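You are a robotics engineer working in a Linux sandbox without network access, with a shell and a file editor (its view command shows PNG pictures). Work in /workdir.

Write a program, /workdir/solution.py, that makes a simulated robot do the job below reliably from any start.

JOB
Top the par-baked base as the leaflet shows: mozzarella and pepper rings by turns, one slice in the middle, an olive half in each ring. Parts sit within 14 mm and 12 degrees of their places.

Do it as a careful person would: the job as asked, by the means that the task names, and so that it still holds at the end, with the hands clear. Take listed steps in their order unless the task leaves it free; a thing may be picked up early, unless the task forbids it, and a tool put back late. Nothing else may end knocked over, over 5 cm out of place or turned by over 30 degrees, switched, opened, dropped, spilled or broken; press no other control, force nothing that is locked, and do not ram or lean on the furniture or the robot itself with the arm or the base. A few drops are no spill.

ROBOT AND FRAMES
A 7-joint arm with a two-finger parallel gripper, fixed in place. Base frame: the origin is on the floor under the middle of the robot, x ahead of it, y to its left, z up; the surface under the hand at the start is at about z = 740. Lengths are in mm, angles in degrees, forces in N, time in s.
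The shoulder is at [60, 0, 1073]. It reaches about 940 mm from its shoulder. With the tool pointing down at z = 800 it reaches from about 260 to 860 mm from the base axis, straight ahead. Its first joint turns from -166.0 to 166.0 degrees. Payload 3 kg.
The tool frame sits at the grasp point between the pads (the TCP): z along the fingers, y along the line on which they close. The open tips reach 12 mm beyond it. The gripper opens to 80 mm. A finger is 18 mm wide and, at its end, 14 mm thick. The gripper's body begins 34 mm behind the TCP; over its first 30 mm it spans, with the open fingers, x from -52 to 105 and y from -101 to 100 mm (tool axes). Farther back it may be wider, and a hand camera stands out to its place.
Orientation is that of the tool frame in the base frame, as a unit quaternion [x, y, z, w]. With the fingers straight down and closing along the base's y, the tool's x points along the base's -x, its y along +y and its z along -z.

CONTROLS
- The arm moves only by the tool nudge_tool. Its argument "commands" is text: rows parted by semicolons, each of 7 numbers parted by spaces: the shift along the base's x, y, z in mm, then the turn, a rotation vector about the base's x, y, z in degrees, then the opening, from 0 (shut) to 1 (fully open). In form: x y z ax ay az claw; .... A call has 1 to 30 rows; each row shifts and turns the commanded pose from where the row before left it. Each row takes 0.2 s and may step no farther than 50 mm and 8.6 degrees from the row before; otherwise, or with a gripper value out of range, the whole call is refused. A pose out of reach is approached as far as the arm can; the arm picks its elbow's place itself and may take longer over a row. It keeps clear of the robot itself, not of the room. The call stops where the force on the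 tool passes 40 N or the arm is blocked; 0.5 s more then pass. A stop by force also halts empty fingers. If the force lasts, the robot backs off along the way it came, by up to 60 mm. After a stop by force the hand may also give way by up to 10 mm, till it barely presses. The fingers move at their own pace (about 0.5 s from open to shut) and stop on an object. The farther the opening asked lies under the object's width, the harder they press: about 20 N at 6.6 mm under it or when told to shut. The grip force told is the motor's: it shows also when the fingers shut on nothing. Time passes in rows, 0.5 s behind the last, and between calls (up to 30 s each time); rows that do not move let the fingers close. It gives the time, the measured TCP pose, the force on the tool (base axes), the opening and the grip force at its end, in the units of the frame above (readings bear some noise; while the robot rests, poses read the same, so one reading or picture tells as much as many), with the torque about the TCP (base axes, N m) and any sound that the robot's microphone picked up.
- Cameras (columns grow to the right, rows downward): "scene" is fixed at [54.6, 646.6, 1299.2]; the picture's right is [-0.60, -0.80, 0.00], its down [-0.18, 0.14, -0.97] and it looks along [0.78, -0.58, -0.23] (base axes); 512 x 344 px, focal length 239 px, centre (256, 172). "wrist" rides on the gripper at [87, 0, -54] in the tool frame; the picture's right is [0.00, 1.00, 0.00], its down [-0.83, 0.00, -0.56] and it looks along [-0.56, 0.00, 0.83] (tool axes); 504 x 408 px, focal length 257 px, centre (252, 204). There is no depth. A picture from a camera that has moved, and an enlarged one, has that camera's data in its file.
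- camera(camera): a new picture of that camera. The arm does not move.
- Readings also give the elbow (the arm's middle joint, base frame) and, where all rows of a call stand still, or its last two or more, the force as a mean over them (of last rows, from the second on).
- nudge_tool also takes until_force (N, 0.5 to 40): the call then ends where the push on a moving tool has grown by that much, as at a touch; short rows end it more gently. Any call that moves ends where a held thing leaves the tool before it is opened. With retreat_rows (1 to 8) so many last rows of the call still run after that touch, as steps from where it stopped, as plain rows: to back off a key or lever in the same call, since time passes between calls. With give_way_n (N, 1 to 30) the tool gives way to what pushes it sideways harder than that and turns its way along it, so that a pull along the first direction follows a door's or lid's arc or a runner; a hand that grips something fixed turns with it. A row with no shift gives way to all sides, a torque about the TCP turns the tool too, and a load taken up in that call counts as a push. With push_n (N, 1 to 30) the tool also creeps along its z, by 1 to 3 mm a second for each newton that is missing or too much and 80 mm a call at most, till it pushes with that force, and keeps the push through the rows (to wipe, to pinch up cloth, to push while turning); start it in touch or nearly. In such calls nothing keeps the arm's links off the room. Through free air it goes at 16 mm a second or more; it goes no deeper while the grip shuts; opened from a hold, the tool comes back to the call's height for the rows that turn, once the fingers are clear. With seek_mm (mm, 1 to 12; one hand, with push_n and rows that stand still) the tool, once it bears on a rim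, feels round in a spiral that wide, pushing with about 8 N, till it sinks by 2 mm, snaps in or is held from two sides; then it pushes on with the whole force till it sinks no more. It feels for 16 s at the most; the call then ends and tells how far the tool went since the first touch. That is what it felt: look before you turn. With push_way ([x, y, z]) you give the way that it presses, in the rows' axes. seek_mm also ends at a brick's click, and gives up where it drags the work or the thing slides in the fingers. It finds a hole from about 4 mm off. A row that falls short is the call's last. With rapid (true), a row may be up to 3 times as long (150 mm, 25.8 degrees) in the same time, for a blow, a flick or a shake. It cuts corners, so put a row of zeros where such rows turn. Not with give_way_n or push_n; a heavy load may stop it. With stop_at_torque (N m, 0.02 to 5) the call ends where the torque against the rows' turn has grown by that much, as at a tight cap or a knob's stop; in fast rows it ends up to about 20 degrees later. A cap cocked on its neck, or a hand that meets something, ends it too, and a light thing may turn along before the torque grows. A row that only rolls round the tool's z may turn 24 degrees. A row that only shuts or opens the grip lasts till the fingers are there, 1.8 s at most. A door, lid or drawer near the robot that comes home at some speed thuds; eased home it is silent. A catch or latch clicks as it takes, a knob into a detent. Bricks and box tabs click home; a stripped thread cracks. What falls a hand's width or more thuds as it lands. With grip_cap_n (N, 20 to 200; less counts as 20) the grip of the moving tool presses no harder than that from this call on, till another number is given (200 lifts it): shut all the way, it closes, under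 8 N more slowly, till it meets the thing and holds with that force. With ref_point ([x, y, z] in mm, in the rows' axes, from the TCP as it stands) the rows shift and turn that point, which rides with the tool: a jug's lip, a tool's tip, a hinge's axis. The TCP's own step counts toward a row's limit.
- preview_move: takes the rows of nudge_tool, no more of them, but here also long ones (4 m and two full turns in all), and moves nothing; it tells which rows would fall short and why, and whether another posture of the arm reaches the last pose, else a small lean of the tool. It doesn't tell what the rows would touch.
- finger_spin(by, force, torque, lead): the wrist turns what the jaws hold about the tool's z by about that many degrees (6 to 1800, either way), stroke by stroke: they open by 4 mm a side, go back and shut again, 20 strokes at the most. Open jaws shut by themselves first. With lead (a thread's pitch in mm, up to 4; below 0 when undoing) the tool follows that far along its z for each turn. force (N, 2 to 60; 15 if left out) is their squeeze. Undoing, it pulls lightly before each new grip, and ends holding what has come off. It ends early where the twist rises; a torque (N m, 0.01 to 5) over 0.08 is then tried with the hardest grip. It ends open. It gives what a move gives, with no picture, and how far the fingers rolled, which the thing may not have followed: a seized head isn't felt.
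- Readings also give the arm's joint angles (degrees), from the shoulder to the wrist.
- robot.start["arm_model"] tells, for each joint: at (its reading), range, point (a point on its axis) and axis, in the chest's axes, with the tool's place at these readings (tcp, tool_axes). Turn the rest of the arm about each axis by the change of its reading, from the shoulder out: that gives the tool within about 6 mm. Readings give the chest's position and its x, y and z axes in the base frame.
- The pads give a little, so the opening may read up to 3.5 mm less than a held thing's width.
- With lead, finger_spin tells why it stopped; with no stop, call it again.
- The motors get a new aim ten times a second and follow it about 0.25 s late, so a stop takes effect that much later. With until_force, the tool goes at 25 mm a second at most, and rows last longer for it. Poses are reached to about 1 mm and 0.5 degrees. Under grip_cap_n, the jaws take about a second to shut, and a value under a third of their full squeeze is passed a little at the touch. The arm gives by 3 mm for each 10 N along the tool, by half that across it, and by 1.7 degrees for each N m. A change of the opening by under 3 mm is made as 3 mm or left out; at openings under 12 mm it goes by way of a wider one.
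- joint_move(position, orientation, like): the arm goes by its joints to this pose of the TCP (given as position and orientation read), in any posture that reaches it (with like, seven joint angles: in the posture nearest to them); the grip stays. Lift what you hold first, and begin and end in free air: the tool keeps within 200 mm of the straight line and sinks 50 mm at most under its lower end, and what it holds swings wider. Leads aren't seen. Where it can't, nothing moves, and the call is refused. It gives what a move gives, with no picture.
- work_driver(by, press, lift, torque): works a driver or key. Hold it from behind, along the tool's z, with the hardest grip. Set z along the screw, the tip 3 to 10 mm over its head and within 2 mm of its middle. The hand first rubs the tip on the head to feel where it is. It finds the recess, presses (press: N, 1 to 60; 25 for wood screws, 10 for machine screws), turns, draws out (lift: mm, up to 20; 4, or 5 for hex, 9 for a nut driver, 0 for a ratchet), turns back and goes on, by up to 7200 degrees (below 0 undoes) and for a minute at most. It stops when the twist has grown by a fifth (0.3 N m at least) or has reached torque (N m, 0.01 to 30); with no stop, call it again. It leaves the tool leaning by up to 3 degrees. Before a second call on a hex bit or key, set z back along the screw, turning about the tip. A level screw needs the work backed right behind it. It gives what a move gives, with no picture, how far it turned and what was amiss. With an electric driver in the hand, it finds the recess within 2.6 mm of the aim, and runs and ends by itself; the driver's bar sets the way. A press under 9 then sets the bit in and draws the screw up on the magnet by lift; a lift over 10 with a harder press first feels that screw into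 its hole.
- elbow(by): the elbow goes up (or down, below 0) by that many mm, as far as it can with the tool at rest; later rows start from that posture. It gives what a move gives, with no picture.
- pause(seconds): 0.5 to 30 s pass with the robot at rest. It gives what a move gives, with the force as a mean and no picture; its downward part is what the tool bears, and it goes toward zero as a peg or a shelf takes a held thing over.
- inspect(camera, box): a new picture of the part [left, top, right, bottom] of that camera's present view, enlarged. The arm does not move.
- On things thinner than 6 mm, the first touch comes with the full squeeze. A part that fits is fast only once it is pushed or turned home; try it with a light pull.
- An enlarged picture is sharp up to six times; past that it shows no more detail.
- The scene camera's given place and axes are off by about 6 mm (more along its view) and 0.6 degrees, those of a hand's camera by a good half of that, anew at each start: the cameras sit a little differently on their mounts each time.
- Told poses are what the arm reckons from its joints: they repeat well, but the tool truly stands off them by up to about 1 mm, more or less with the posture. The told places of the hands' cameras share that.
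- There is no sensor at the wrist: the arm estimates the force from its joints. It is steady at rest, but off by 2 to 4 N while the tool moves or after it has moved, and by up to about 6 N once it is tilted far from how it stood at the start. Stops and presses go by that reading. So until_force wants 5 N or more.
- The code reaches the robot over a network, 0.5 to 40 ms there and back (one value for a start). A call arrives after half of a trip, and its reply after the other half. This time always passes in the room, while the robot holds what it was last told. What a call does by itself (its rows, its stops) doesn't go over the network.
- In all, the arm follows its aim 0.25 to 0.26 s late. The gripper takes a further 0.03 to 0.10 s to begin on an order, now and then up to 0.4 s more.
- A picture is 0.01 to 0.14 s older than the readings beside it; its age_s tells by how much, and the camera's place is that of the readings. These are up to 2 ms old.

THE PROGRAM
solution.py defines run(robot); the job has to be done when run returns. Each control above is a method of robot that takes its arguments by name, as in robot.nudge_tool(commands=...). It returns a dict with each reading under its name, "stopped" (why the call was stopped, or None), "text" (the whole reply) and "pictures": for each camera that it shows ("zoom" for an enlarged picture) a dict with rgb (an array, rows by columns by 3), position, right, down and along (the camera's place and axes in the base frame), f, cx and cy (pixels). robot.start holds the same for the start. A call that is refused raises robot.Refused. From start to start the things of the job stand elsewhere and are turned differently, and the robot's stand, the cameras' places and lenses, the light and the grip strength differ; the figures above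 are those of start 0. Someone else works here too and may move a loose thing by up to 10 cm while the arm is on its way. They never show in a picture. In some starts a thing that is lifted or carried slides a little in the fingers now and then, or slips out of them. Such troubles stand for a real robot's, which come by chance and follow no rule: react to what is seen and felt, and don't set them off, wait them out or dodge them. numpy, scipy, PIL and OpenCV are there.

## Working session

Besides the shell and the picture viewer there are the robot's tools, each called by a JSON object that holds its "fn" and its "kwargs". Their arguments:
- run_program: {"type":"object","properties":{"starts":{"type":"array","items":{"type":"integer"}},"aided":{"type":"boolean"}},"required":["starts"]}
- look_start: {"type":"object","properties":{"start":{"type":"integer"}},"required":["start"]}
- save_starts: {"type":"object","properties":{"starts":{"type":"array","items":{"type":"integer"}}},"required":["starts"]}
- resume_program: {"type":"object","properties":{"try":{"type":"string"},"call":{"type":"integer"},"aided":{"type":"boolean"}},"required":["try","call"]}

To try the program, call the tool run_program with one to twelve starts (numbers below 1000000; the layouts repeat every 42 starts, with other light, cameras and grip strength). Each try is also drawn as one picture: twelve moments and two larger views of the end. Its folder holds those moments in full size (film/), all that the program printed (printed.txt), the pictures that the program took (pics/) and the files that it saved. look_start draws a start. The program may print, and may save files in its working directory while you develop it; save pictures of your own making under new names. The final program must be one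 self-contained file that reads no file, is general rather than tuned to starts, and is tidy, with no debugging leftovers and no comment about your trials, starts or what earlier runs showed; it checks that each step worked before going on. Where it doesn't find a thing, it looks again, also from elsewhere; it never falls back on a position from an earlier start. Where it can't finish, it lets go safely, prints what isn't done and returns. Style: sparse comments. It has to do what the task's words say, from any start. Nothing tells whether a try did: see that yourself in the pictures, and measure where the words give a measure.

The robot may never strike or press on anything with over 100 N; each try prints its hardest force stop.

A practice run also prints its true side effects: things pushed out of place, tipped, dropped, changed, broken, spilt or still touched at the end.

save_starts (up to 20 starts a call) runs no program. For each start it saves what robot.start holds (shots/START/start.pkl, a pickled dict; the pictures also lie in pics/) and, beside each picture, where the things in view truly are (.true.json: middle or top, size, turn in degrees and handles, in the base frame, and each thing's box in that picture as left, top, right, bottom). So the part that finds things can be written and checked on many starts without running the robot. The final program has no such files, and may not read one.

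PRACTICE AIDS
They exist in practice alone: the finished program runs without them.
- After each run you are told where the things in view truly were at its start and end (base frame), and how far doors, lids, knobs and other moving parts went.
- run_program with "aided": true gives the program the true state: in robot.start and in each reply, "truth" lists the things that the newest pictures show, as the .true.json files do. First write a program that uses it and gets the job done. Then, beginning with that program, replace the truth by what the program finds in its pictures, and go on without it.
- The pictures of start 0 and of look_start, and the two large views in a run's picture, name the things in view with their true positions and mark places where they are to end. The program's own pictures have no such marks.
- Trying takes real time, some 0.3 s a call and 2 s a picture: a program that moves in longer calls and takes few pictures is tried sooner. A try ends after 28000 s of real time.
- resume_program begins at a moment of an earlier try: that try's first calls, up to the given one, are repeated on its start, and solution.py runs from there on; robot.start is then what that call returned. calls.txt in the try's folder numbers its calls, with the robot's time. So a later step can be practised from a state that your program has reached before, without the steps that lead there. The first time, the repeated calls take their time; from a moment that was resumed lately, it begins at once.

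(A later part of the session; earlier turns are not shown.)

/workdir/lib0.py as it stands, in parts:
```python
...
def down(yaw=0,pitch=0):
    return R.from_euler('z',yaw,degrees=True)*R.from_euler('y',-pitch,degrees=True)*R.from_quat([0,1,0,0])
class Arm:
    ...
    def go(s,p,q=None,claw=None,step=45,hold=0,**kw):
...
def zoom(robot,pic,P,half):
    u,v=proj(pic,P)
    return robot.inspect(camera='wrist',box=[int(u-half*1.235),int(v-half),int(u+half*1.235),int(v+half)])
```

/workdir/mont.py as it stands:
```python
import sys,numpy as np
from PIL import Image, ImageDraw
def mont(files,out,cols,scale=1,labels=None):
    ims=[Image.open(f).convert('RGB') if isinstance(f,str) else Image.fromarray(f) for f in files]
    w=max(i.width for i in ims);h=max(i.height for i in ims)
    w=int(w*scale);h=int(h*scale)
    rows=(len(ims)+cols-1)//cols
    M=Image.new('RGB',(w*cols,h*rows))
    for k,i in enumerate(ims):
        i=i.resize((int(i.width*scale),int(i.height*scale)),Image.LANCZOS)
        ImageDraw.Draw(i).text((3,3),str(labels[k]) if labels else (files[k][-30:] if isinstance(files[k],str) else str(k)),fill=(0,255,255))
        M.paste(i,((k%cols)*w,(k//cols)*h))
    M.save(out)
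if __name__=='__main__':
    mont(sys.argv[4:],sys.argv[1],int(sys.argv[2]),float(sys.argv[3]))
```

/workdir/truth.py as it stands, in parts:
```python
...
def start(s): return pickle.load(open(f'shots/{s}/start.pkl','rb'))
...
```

View /tmp/z.png

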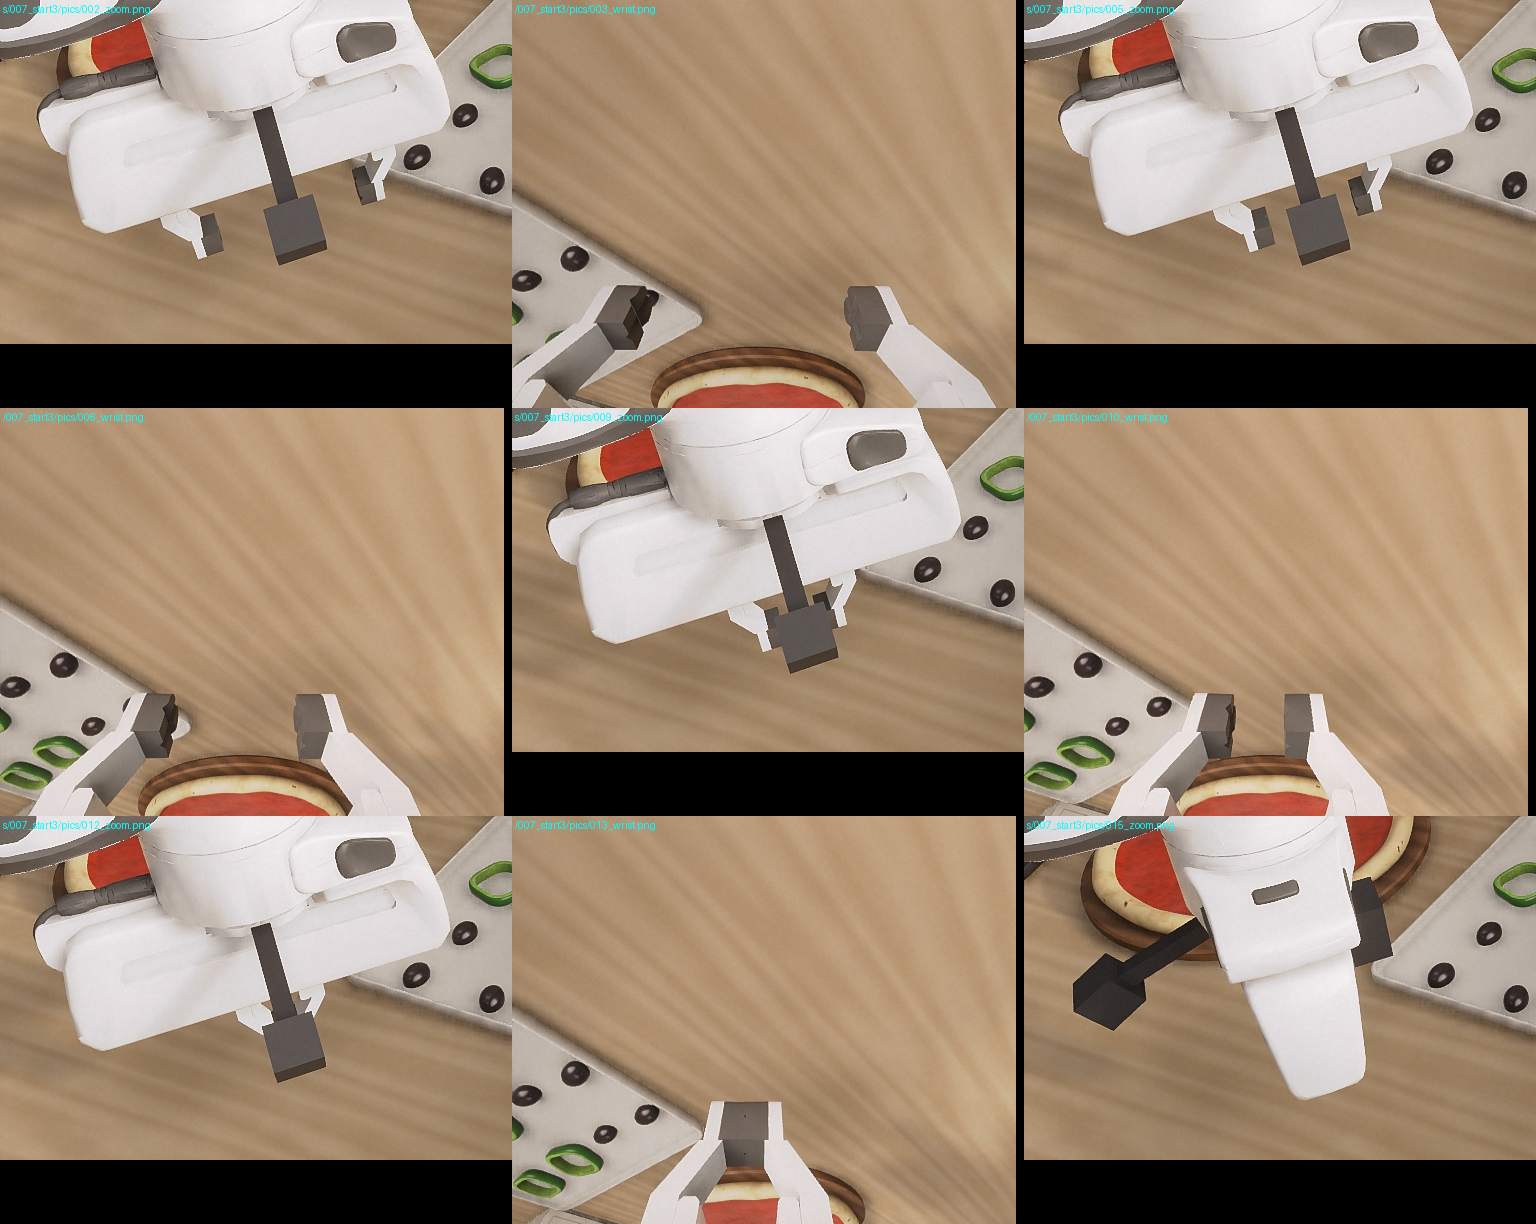

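```bash
cd /workdir; cat lib0.py - > solution.py <<'E'
def run(robot):
    a=Arm(robot)
    def tr(name,near):
        r=robot.camera(camera='wrist')
        T=[t for t in r['truth'] if name in t['name']]
        if T:
            t=min(T,key=lambda t:np.linalg.norm(np.array(t['centre'][:2])-near[:2])); print('   ',{k:v for k,v in t.items() if k not in('box',)})
    def job(name,p,yaw,o,widths,dst,dyaw,zrel,orel):
        a.go([*p,790],down(yaw),o/80)
        a.go([*p,758],step=15,hold=1)
        for w in widths:
            a.go(a.p,claw=w/80,hold=2)
        a.go([*p,800],step=15); tr(name,a.p)
        a.go([*dst,800],down(dyaw),step=30); tr(name,a.p)
        a.go([*dst,zrel],step=10,hold=1); tr(name,a.p)
        a.go(a.p,claw=orel/80,hold=2); tr(name,a.p)
        a.go([*dst,820],step=15); tr(name,a.p)
    job('mozz',[590,207],0,62,[50,46,43],[662,-20],0,778,54)
    job('mozz',[673,226],0,62,[44,41,38,0],[662-53.7,-20+53.7],-45,777,54)
    job('pepper',[685,-261],22-45,62,[50,47,44,41,0],[662+76,-20],45,777,54)
    job('pepper',[680,-341],13,66,[56,53,50,47],[662,-20-76],0,777,60)
    job('olive',[622,-262],-6,34,[22,19,16,13],[662+76,-20],-90,786,26)
    job('olive',[569,-251],-7,34,[0],[662,-96],-90,786,26)
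E
```

```text
(no output)
```

{"fn": "run_program", "kwargs": {"starts": [3], "aided": true}}

```text
start 3: the program ran to its end; ended at 93 s after 93 calls; force stops 0; side effects: topping cheese3 broken; picture: runs/008_start3/film.png
truly, at the start (base frame, mm): mozzarella slice middle [590.0, 207.0, 749.0], turned -32.0 degrees; mozzarella slice middle [613.0, 295.0, 749.0], turned 66.0 degrees; mozzarella slice middle [673.0, 226.0, 749.0], turned 22.0 degrees; mozzarella slice middle [697.0, 314.0, 749.0], turned -176.0 degrees; mozzarella slice middle [756.0, 245.0, 749.0], turned -149.0 degrees; green pepper ring middle [765.0, -266.0, 748.0], turned 41.0 degrees; green pepper ring middle [760.0, -346.0, 748.0], turned 88.0 degrees; green pepper ring middle [685.0, -261.0, 748.0], turned 22.0 degrees; green pepper ring middle [680.0, -341.0, 748.0], turned 13.0 degrees; black olive half middle [622.0, -262.0, 749.0], turned 174.0 degrees; black olive half middle [618.0, -332.0, 749.0], turned 164.0 degrees; black olive half middle [569.0, -251.0, 749.0], turned -7.0 degrees; black olive half middle [565.0, -315.0, 749.0], turned -164.0 degrees; par-baked base middle [662.0, -20.0, 759.0], turned -90.0 degrees; round serving board middle [662.0, -20.0, 746.0], turned -90.0 degrees; white tray middle [678.0, -301.0, 745.0], turned -94.0 degrees
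truly, at the end (base frame, mm): mozzarella slice middle [663.0, -26.0, 764.0], turned -33.0 degrees; mozzarella slice middle [613.0, 295.0, 749.0], turned 66.0 degrees; mozzarella slice middle [616.0, 40.0, 764.0], turned -29.0 degrees; mozzarella slice middle [697.0, 314.0, 749.0], turned -176.0 degrees; mozzarella slice middle [756.0, 245.0, 749.0], turned -149.0 degrees; green pepper ring middle [718.0, -287.0, 748.0], turned 40.0 degrees; green pepper ring middle [760.0, -346.0, 748.0], turned 88.0 degrees; green pepper ring middle [738.0, -25.0, 763.0], turned 90.0 degrees; green pepper ring middle [662.0, -100.0, 763.0], turned 0.0 degrees; black olive half middle [739.0, -19.0, 764.0], turned 99.0 degrees; black olive half middle [618.0, -332.0, 749.0], turned 164.0 degrees; black olive half middle [662.0, -95.0, 764.0], turned -90.0 degrees; black olive half middle [565.0, -315.0, 749.0], turned -164.0 degrees; par-baked base middle [662.0, -26.0, 759.0], turned -90.0 degrees; round serving board middle [662.0, -20.0, 746.0], turned -90.0 degrees; white tray middle [678.0, -301.0, 745.0], turned -94.0 degrees
4.0, 'tilt': 1, 'foot_top_z': [786.0, 797.0]}
go [738 -20 800] -> [738.5 -20.2 800.4] t 77.1 F [-1.0, -0.5, -1.3] open 15.7 13.0 None []
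    {'name': 'black olive half', 'centre': [739.0, -19.0, 792.0], 'size': [23.0, 18.0, 10.0], 'yaw': 100.0, 'tilt': 2, 'foot_top_z': [787.0, 798.0]}
go [738 -20 786] -> [738.5 -20.4 786.3] t 78.2 F [0.7, -1.4, -2.3] open 15.7 12.9 None []
    {'name': 'black olive half', 'centre': [738.0, -19.0, 778.0], 'size': [23.0, 18.0, 10.0], 'yaw': 99.0, 'tilt': 2, 'foot_top_z': [773.0, 784.0]}
go [738.5 -20.4 786.3] -> [738.5 -20.4 786.3] t 79.5 F [0.6, -1.3, -2.2] open 25.8 0.0 None []
    {'name': 'black olive half', 'centre': [739.0, -19.0, 764.0], 'size': [23.0, 18.0, 10.0], 'yaw': 99.0, 'tilt': 0, 'foot_top_z': [759.0, 769.0]}
go [738 -20 820] -> [737.5 -19.8 819.1] t 80.7 F [1.6, -0.7, -1.6] open 25.8 0.2 None []
    {'name': 'black olive half', 'centre': [739.0, -19.0, 764.0], 'size': [23.0, 18.0, 10.0], 'yaw': 99.0, 'tilt': 0, 'foot_top_z': [759.0, 769.0]}
go [ 569 -251  790] -> [ 569.4 -250.7  791.1] t 83.4 F [-1.1, 0.4, -1.3] open 33.6 0.1 None []
go [ 569 -251  758] -> [ 568.9 -251.   757.9] t 84.7 F [-1.3, 1.7, 0.4] open 33.6 0.1 None []
go [ 568.9 -251.   757.9] -> [ 568.9 -251.   757.9] t 86.0 F [-1.1, 2.0, 0.3] open 13.9 26.9 None []
go [ 569 -251  800] -> [ 568.4 -251.3  799.7] t 87.2 F [1.8, -0.7, -0.4] open 13.9 27.3 None []
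    {'name': 'black olive half', 'centre': [569.0, -251.0, 791.0], 'size': [23.0, 18.0, 10.0], 'yaw': -7.0, 'tilt': 0, 'foot_top_z': [786.0, 796.0]}
go [662 -96 800] -> [662.6 -96.5 799.9] t 89.9 F [-1.4, 1.4, -0.8] open 13.9 27.7 None []
    {'name': 'black olive half', 'centre': [663.0, -96.0, 791.0], 'size': [23.0, 18.0, 10.0], 'yaw': -89.0, 'tilt': 0, 'foot_top_z': [786.0, 796.0]}
go [662 -96 786] -> [661.6 -95.8 785.8] t 91.0 F [-0.9, 0.1, -0.8] open 13.9 26.9 None []
    {'name': 'black olive half', 'centre': [662.0, -96.0, 777.0], 'size': [23.0, 18.0, 10.0], 'yaw': -90.0, 'tilt': 0, 'foot_top_z': [772.0, 782.0]}
go [661.6 -95.8 785.8] -> [661.6 -95.7 785.7] t 92.3 F [-0.8, 0.3, -0.7] open 25.8 0.2 None []
    {'name': 'black olive half', 'centre': [662.0, -95.0, 764.0], 'size': [23.0, 18.0, 10.0], 'yaw': -90.0, 'tilt': 0, 'foot_top_z': [759.0, 769.0]}
go [662 -96 820] -> [662.2 -95.7 819.9] t 93.5 F [-1.5, -0.4, -1.1] open 25.8 0.0 None []
    {'name': 'black olive half', 'centre': [662.0, -95.0, 764.0], 'size': [23.0, 18.0, 10.0], 'yaw': -90.0, 'tilt': 0, 'foot_top_z': [759.0, 769.0]}
```

```bash
cd /workdir; cat runs/008*/printed.txt | cut -c1-200
```

```text
go [590 207 790] -> [591.3 206.8 790.7] t 3.5 F [0.3, -0.3, -1.8] open 62.1 0.1 None []
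go [590 207 758] -> [590.  207.2 757.8] t 4.8 F [-0.7, 1.4, -2.1] open 62.1 0.1 None []
go [590.  207.2 757.8] -> [588.8 208.  756.7] t 6.9 F [-0.4, 1.0, -2.8] open 49.9 0.0 None []
go [588.8 208.  756.7] -> [588.9 208.2 757.6] t 8.0 F [-0.8, 1.3, -2.6] open 46.1 0.0 None []
go [588.9 208.2 757.6] -> [588.9 208.2 757.6] t 9.6 F [-1.0, 1.1, -2.5] open 43.2 1.6 None []
go [590 207 800] -> [590.6 206.  799.5] t 10.8 F [0.2, 0.9, 0.0] open 42.9 1.5 None []
    {'name': 'mozzarella slice', 'centre': [591.0, 206.0, 791.0], 'size': [46.0, 46.0, 10.0], 'yaw': -33.0, 'tilt': 0, 'foot_top_z': [786.0, 796.0]}
go [662 -20 800] -> [662.1 -18.7 800.7] t 12.9 F [0.7, 0.0, 0.0] open 42.9 1.6 None []
    {'name': 'mozzarella slice', 'centre': [663.0, -19.0, 792.0], 'size': [46.0, 46.0, 10.0], 'yaw': -33.0, 'tilt': 0, 'foot_top_z': [787.0, 797.0]}
go [662 -20 778] -> [661.4 -20.2 777.2] t 14.2 F [0.5, 1.3, -1.5] open 42.9 1.4 None []
    {'name': 'mozzarella slice', 'centre': [662.0, -20.0, 768.0], 'size': [46.0, 46.0, 10.0], 'yaw': -33.0, 'tilt': 0, 'foot_top_z': [763.0, 773.0]}
go [661.4 -20.2 777.2] -> [661.7 -20.3 777.4] t 15.5 F [0.6, 1.2, -0.9] open 53.9 0.1 None []
    {'name': 'mozzarella slice', 'centre': [663.0, -20.0, 764.0], 'size': [46.0, 46.0, 10.0], 'yaw': -33.0, 'tilt': 0, 'foot_top_z': [759.0, 769.0]}
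go [662 -20 820] -> [661.8 -19.8 820.1] t 16.7 F [-0.6, 1.7, -1.6] open 53.9 0.1 None []
    {'name': 'mozzarella slice', 'centre': [663.0, -20.0, 764.0], 'size': [46.0, 46.0, 10.0], 'yaw': -33.0, 'tilt': 0, 'foot_top_z': [759.0, 769.0]}
go [673 226 790] -> [673.4 226.7 790.6] t 18.6 F [0.6, -1.5, -0.6] open 62.1 0.1 None []
go [673 226 758] -> [673.3 225.3 757.6] t 19.9 F [0.3, 0.9, 0.6] open 62.1 0.0 None []
go [673.3 225.3 757.6] -> [673.3 225.3 757.6] t 21.1 F [0.0, 0.7, 0.7] open 44.4 0.0 stopped in row 3: the held thing left the tool; the commanded pose is now the measured one []
go [673.3 225.3 757.6] -> [673.3 225.3 757.6] t 22.3 F [0.1, 0.8, 0.9] open 41.2 0.0 stopped in row 3: the held thing left the tool; the commanded pose is now the measured one []
go [673.3 225.3 757.6] -> [673.4 225.3 758. ] t 23.4 F [0.3, 0.7, 0.8] open 37.4 1.0 stopped in row 3: the held thing left the tool; the commanded pose is now the measured one []
go [673.4 225.3 758. ] -> [673.5 225.4 758.4] t 24.5 F [-0.3, 0.3, 0.2] open 22.3 26.2 None []
go [673 226 800] -> [672.4 226.  799.6] t 25.6 F [0.0, 0.3, 1.0] open 16.2 26.8 None []
    {'name': 'mozzarella slice', 'centre': [674.0, 226.0, 791.0], 'size': [46.0, 46.0, 10.0], 'yaw': 14.0, 'tilt': 1, 'foot_top_z': [785.0, 796.0]}
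go [608.3  33.7 800. ] -> [608.7  33.6 801. ] t 27.6 F [-0.8, 1.1, -1.6] open 0.0 20.9 stopped in row 7: the held thing left the tool; the commanded pose is now the measured one []
    {'name': 'mozzarella slice', 'centre': [615.0, 46.0, 764.0], 'size': [46.0, 46.0, 10.0], 'yaw': -29.0, 'tilt': 3, 'foot_top_z': [757.0, 771.0]}
go [608.3  33.7 777. ] -> [608.4  33.5 779.1] t 29.0 F [-1.4, -0.4, 4.8] open 0.0 20.8 None []
    {'name': 'mozzarella slice', 'centre': [615.0, 46.0, 763.0], 'size': [46.0, 46.0, 10.0], 'yaw': -29.0, 'tilt': 3, 'foot_top_z': [756.0, 769.0]}
go [608.4  33.5 779.1] -> [608.2  33.4 779.3] t 31.4 F [-0.3, 0.1, -0.2] open 53.9 0.1 None []
    {'name': 'mozzarella slice', 'centre': [616.0, 46.0, 764.0], 'size': [46.0, 46.0, 10.0], 'yaw': -29.0, 'tilt': 3, 'foot_top_z': [758.0, 770.0]}
go [608.3  33.7 820. ] -> [607.9  33.6 817.7] t 32.5 F [0.1, 2.1, -2.2] open 53.9 0.2 None []
    {'name': 'mozzarella slice', 'centre': [616.0, 46.0, 764.0], 'size': [46.0, 46.0, 10.0], 'yaw': -29.0, 'tilt': 3, 'foot_top_z': [758.0, 770.0]}
go [ 685 -261  790] -> [ 685.6 -260.7  789.7] t 34.4 F [-0.3, 1.3, -1.8] open 61.8 0.1 None []
go [ 685 -261  758] -> [ 684.3 -260.9  757.9] t 35.7 F [0.0, -0.6, -2.2] open 61.8 0.0 None []
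go [ 684.3 -260.9  757.9] -> [ 684.4 -260.9  758. ] t 37.0 F [-0.1, -0.7, -2.1] open 49.9 0.0 None []
go [ 684.4 -260.9  758. ] -> [ 684.4 -260.9  758. ] t 38.2 F [-0.2, -0.7, -2.4] open 46.7 0.0 None []
go [ 684.4 -260.9  758. ] -> [ 684.4 -260.9  757.9] t 39.3 F [-0.3, -0.7, -2.3] open 44.7 2.1 None []
go [ 684.4 -260.9  757.9] -> [ 684.4 -261.   757.9] t 40.4 F [-0.3, -0.5, -2.3] open 43.2 10.7 None []
go [ 684.4 -261.   757.9] -> [ 684.4 -261.   757.8] t 42.1 F [-0.2, -0.5, -2.4] open 42.0 23.9 None []
go [ 685 -261  800] -> [ 685.5 -260.5  799.5] t 43.2 F [1.8, 1.6, -0.2] open 42.0 24.2 None []
    {'name': 'green pepper ring', 'centre': [686.0, -261.0, 790.0], 'size': [52.0, 52.0, 9.0], 'yaw': 22.0, 'tilt': 0, 'foot_top_z': [786.0, 795.0]}
go [738 -20 800] -> [737.7 -21.5 800.8] t 45.6 F [-0.9, -1.7, -0.3] open 42.0 24.0 None []
    {'name': 'green pepper ring', 'centre': [738.0, -21.0, 792.0], 'size': [52.0, 52.0, 9.0], 'yaw': 90.0, 'tilt': 0, 'foot_top_z': [787.0, 796.0]}
go [738 -20 777] -> [737.9 -20.1 777.6] t 46.9 F [-0.2, -1.3, -0.5] open 42.0 23.6 None []
    {'name': 'green pepper ring', 'centre': [738.0, -20.0, 769.0], 'size': [52.0, 52.0, 9.0], 'yaw': 90.0, 'tilt': 0, 'foot_top_z': [764.0, 773.0]}
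go [737.9 -20.1 777.6] -> [737.9 -20.1 777.6] t 48.2 F [-0.2, -1.2, -0.5] open 54.2 0.1 None []
    {'name': 'green pepper ring', 'centre': [738.0, -20.0, 763.0], 'size': [52.0, 52.0, 9.0], 'yaw': 90.0, 'tilt': 0, 'foot_top_z': [759.0, 768.0]}
go [738 -20 820] -> [737.1 -19.3 819.4] t 49.4 F [0.1, -0.2, -1.9] open 54.2 0.1 None []
    {'name': 'green pepper ring', 'centre': [738.0, -20.0, 763.0], 'size': [52.0, 52.0, 9.0], 'yaw': 90.0, 'tilt': 0, 'foot_top_z': [759.0, 768.0]}
go [ 680 -341  790] -> [ 680.7 -341.7  790.3] t 51.5 F [1.4, -0.8, -1.9] open 66.1 0.1 None []
go [ 680 -341  758] -> [ 680.8 -340.6  757.8] t 52.8 F [0.5, -0.7, 0.0] open 66.1 0.1 None []
go [ 680.8 -340.6  757.8] -> [ 680.7 -340.6  757.8] t 54.1 F [0.4, -0.5, 0.0] open 56.0 0.1 None []
go [ 680.7 -340.6  757.8] -> [ 680.8 -340.6  757.8] t 55.3 F [0.5, -0.7, 0.1] open 53.1 0.0 None []
go [ 680.8 -340.6  757.8] -> [ 680.7 -340.6  757.8] t 56.7 F [0.5, -0.6, -0.1] open 48.4 21.5 stopped in row 3: the held thing left the tool; the commanded pose is now the measured one []
go [ 680.7 -340.6  757.8] -> [ 680.7 -340.6  757.8] t 58.4 F [0.5, -0.7, 0.1] open 49.6 10.9 None []
go [ 680 -341  800] -> [ 680.4 -340.6  800. ] t 59.5 F [-0.8, 0.8, -1.2] open 49.6 10.6 None []
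    {'name': 'green pepper ring', 'centre': [680.0, -341.0, 791.0], 'size': [52.0, 52.0, 9.0], 'yaw': 13.0, 'tilt': 0, 'foot_top_z': [786.0, 795.0]}
go [662 -96 800] -> [662.  -95.9 799.8] t 61.8 F [-0.2, -1.6, -1.2] open 49.6 10.3 None []
    {'name': 'green pepper ring', 'centre': [662.0, -96.0, 791.0], 'size': [52.0, 52.0, 9.0], 'yaw': 0.0, 'tilt': 0, 'foot_top_z': [786.0, 795.0]}
go [662 -96 777] -> [662.1 -96.1 777.6] t 63.1 F [-0.5, 0.3, -0.3] open 49.6 11.0 None []
    {'name': 'green pepper ring', 'centre': [662.0, -96.0, 768.0], 'size': [52.0, 52.0, 9.0], 'yaw': 0.0, 'tilt': 0, 'foot_top_z': [764.0, 773.0]}
go [662.1 -96.1 777.6] -> [662.1 -96.  777.6] t 64.5 F [-1.5, 0.3, -0.7] open 59.7 0.0 None []
    {'name': 'green pepper ring', 'centre': [662.0, -100.0, 763.0], 'size': [52.0, 52.0, 9.0], 'yaw': 0.0, 'tilt': 0, 'foot_top_z': [759.0, 768.0]}
go [662 -96 820] -> [661.9 -95.8 819.9] t 65.6 F [-0.3, -0.6, -1.2] open 59.7 0.1 None []
    {'name': 'green pepper ring', 'centre': [662.0, -100.0, 763.0], 'size': [52.0, 52.0, 9.0], 'yaw': 0.0, 'tilt': 0, 'foot_top_z': [759.0, 768.0]}
go [ 622 -262  790] -> [ 622.1 -261.6  789.6] t 67.0 F [0.1, -0.1, -0.8] open 33.6 0.0 None []
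go [ 622 -262  758] -> [ 621.6 -261.9  757.6] t 68.3 F [0.0, -0.7, -0.4] open 33.6 0.1 None []
go [ 621.6 -261.9  757.6] -> [ 621.9 -262.4  757.9] t 69.6 F [0.0, -1.2, -0.4] open 21.5 0.1 None []
go [ 621.9 -262.4  757.9] -> [ 621.9 -262.4  757.9] t 70.7 F [-0.1, -1.4, -0.5] open 18.6 0.1 None []
go [ 621.9 -262.4  757.9] -> [ 621.9 -262.3  757.9] t 71.8 F [0.1, -1.3, -0.4] open 16.8 4.0 None []
go [ 621.9 -262.3  757.9] -> [ 621.9 -262.4  757.8] t 73.1 F [-0.1, -1.2, -0.3] open 15.7 13.1 None []
go [ 622 -262  800] -> [ 621.6 -261.7  800.4] t 74.2 F [1.6, 0.3, -1.5] open 15.7 13.3 None []
    {'name': 'black olive half', 'centre': [622.0, -262.0, 792.0], 'size': [23.0, 18.0, 10.0], 'yaw': 174.0, 'tilt': 1, 'foot_top_z': [786.0, 797.0]}
go [738 -20 800] -> [738.5 -20.2 800.4] t 77.1 F [-1.0, -0.5, -1.3] open 15.7 13.0 None []
    {'name': 'black olive half', 'centre': [739.0, -19.0, 792.0], 'size': [23.0, 18.0, 10.0], 'yaw': 100.0, 'tilt': 2, 'foot_top_z': [787.0, 798.0]}
go [738 -20 786] -> [738.5 -20.4 786.3] t 78.2 F [0.7, -1.4, -2.3] open 15.7 12.9 None []
    {'name': 'black olive half', 'centre': [738.0, -19.0, 778.0], 'size': [23.0, 18.0, 10.0], 'yaw': 99.0, 'tilt': 2, 'foot_top_z': [773.0, 784.0]}
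go [738.5 -20.4 786.3] -> [738.5 -20.4 786.3] t 79.5 F [0.6, -1.3, -2.2] open 25.8 0.0 None []
    {'name': 'black olive half', 'centre': [739.0, -19.0, 764.0], 'size': [23.0, 18.0, 10.0], 'yaw': 99.0, 'tilt': 0, 'foot_top_z': [759.0, 769.0]}
go [738 -20 820] -> [737.5 -19.8 819.1] t 80.7 F [1.6, -0.7, -1.6] open 25.8 0.2 None []
    {'name': 'black olive half', 'centre': [739.0, -19.0, 764.0], 'size': [23.0, 18.0, 10.0], 'yaw': 99.0, 'tilt': 0, 'foot_top_z': [759.0, 769.0]}
go [ 569 -251  790] -> [ 569.4 -250.7  791.1] t 83.4 F [-1.1, 0.4, -1.3] open 33.6 0.1 None []
go [ 569 -251  758] -> [ 568.9 -251.   757.9] t 84.7 F [-1.3, 1.7, 0.4] open 33.6 0.1 None []
go [ 568.9 -251.   757.9] -> [ 568.9 -251.   757.9] t 86.0 F [-1.1, 2.0, 0.3] open 13.9 26.9 None []
go [ 569 -251  800] -> [ 568.4 -251.3  799.7] t 87.2 F [1.8, -0.7, -0.4] open 13.9 27.3 None []
    {'name': 'black olive half', 'centre': [569.0, -251.0, 791.0], 'size': [23.0, 18.0, 10.0], 'yaw': -7.0, 'tilt': 0, 'foot_top_z': [786.0, 796.0]}
go [662 -96 800] -> [662.6 -96.5 799.9] t 89.9 F [-1.4, 1.4, -0.8] open 13.9 27.7 None []
    {'name': 'black olive half', 'centre': [663.0, -96.0, 791.0], 'size': [23.0, 18.0, 10.0], 'yaw': -89.0, 'tilt': 0, 'foot_top_z': [786.0, 796.0]}
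go [662 -96 786] -> [661.6 -95.8 785.8] t 91.0 F [-0.9, 0.1, -0.8] open 13.9 26.9 None []
    {'name': 'black olive half', 'centre': [662.0, -96.0, 777.0], 'size': [23.0, 18.0, 10.0], 'yaw': -90.0, 'tilt': 0, 'foot_top_z': [772.0, 782.0]}
go [661.6 -95.8 785.8] -> [661.6 -95.7 785.7] t 92.3 F [-0.8, 0.3, -0.7] open 25.8 0.2 None []
    {'name': 'black olive half', 'centre': [662.0, -95.0, 764.0], 'size': [23.0, 18.0, 10.0], 'yaw': -90.0, 'tilt': 0, 'foot_top_z': [759.0, 769.0]}
go [662 -96 820] -> [662.2 -95.7 819.9] t 93.5 F [-1.5, -0.4, -1.1] open 25.8 0.0 None []
    {'name': 'black olive half', 'centre': [662.0, -95.0, 764.0], 'size': [23.0, 18.0, 10.0], 'yaw': -90.0, 'tilt': 0, 'foot_top_z': [759.0, 769.0]}
```

View /workdir/runs/008_start3/film.png

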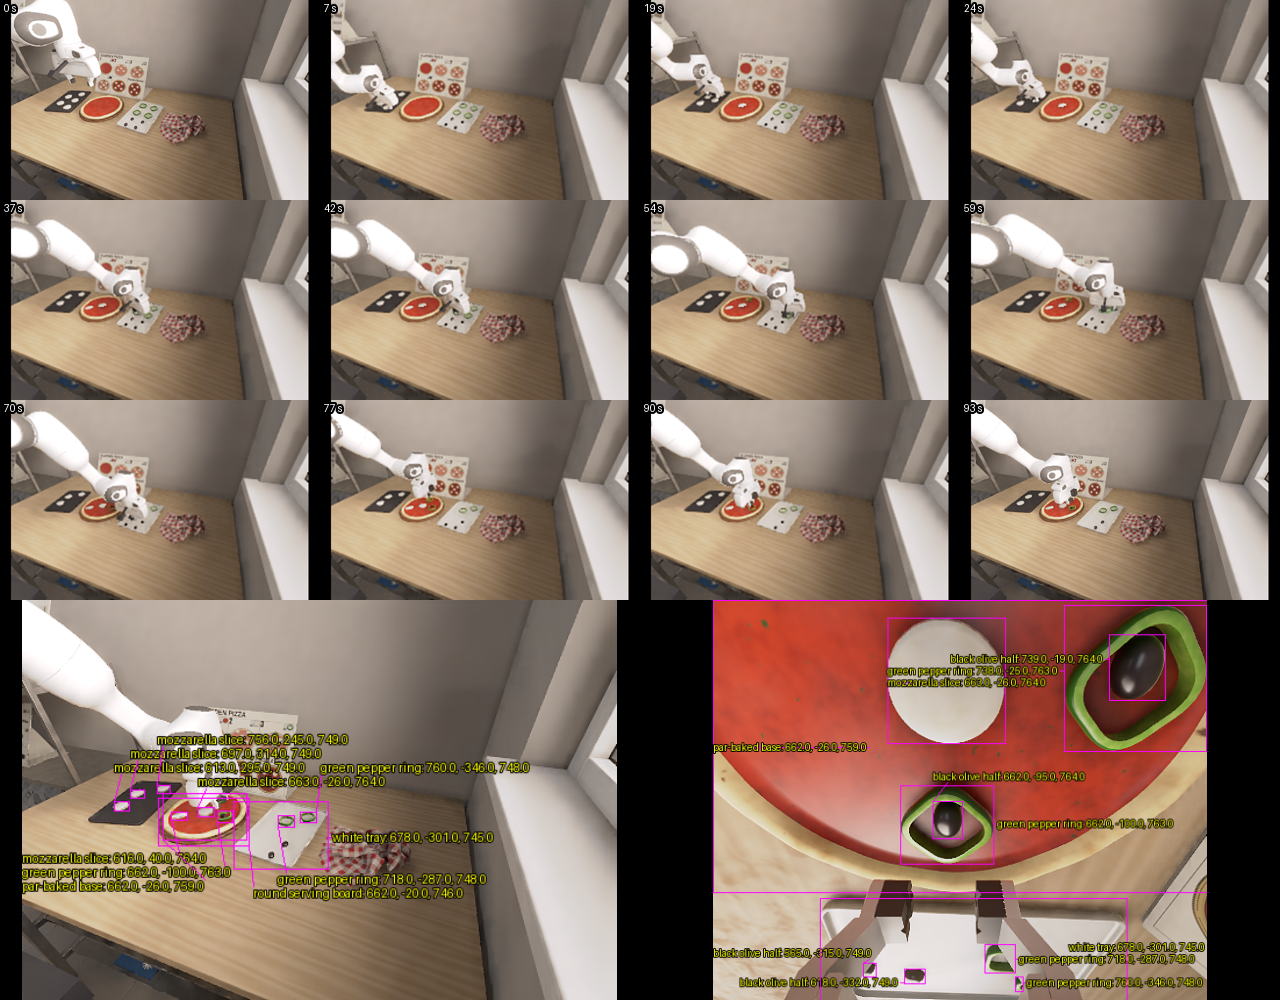

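```bash
cd /workdir; python3 mont.py /tmp/z.png 6 0.66 $(ls runs/008_start3/pics/*.png | tail -n +3)
```

```text
(no output)
```

View /tmp/z.png

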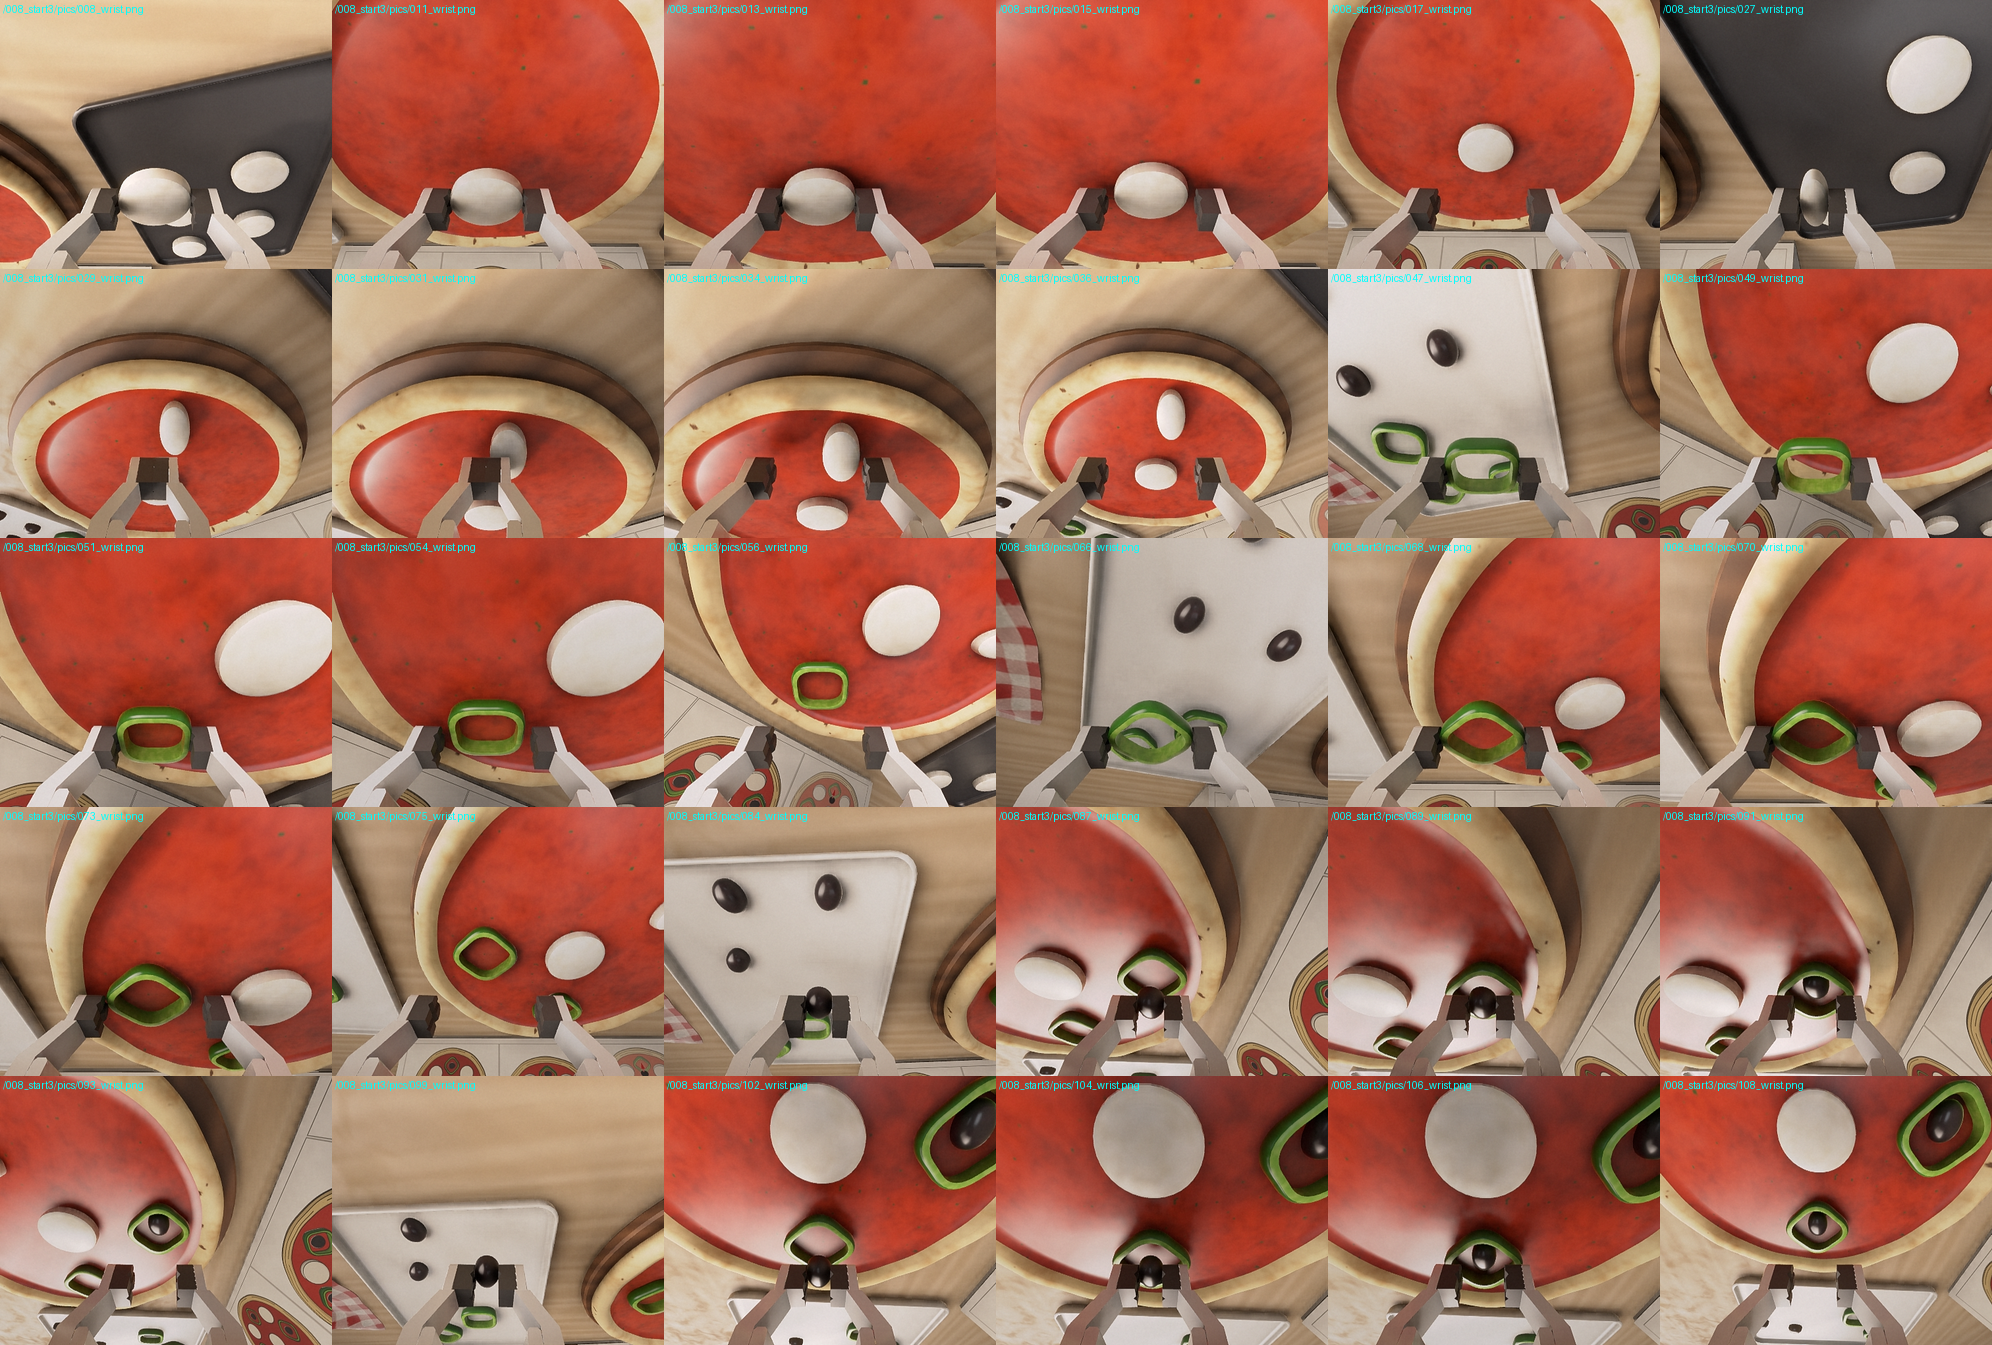

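```bash
cd /workdir; cat lib0.py - > solution.py <<'E'
def run(robot):
    a=Arm(robot)
    import builtins
    a.go([560,230,900],down(0))
    T=[t for t in robot.camera(camera='wrist')['truth'] if 'mozz' in t['name']]
    T.sort(key=lambda t:t['centre'][0])
    k=int(abs(robot.start['position'][0]*10))%1000
    plans={618:[[48,45],[47.5,44.5],[47,44],[49,45.5],[48.5,45.5,42.5]],
           5:[['cap',48,45],['cap',47.5,44.5],['cap',47,44],['cap',56,44],['cap',46.5,43.5]],
           693:[[56,45],[56,44],[56,43],[56,42],[56,46]]}[k]
    def size(p):
        a.go([p[0]-20,p[1],830],down(0,-15),1)
        pic=robot.camera(camera='wrist')['pictures']['wrist']
        zoom(robot,pic,[p[0],p[1],754],60)
    for t,plan in zip(T,plans):
        p=t['centre'][:2]; print('=====',t['yaw'],plan)
        size(p)
        a.go([*p,780],down(0),56/80)
        a.go([*p,758],step=15,hold=1)
        kw={}
        for w in plan:
            if w=='cap': kw=dict(grip_cap_n=20); continue
            a.go(a.p,claw=w/80,**kw)
            r=robot.pause(seconds=1); print('   ',r['opening'],r['grip_force'])
        a.go([*p,775],step=15)
        print('   lifted',[u['centre'] for u in robot.camera(camera='wrist')['truth'] if 'mozz' in u['name'] and np.hypot(u['centre'][0]-p[0],u['centre'][1]-p[1])<20])
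        a.go([*p,758.5],step=15)
        a.go(a.p,claw=56/80)
        a.go([*p,780])
        size(p)
E
```

```text
(no output)
```

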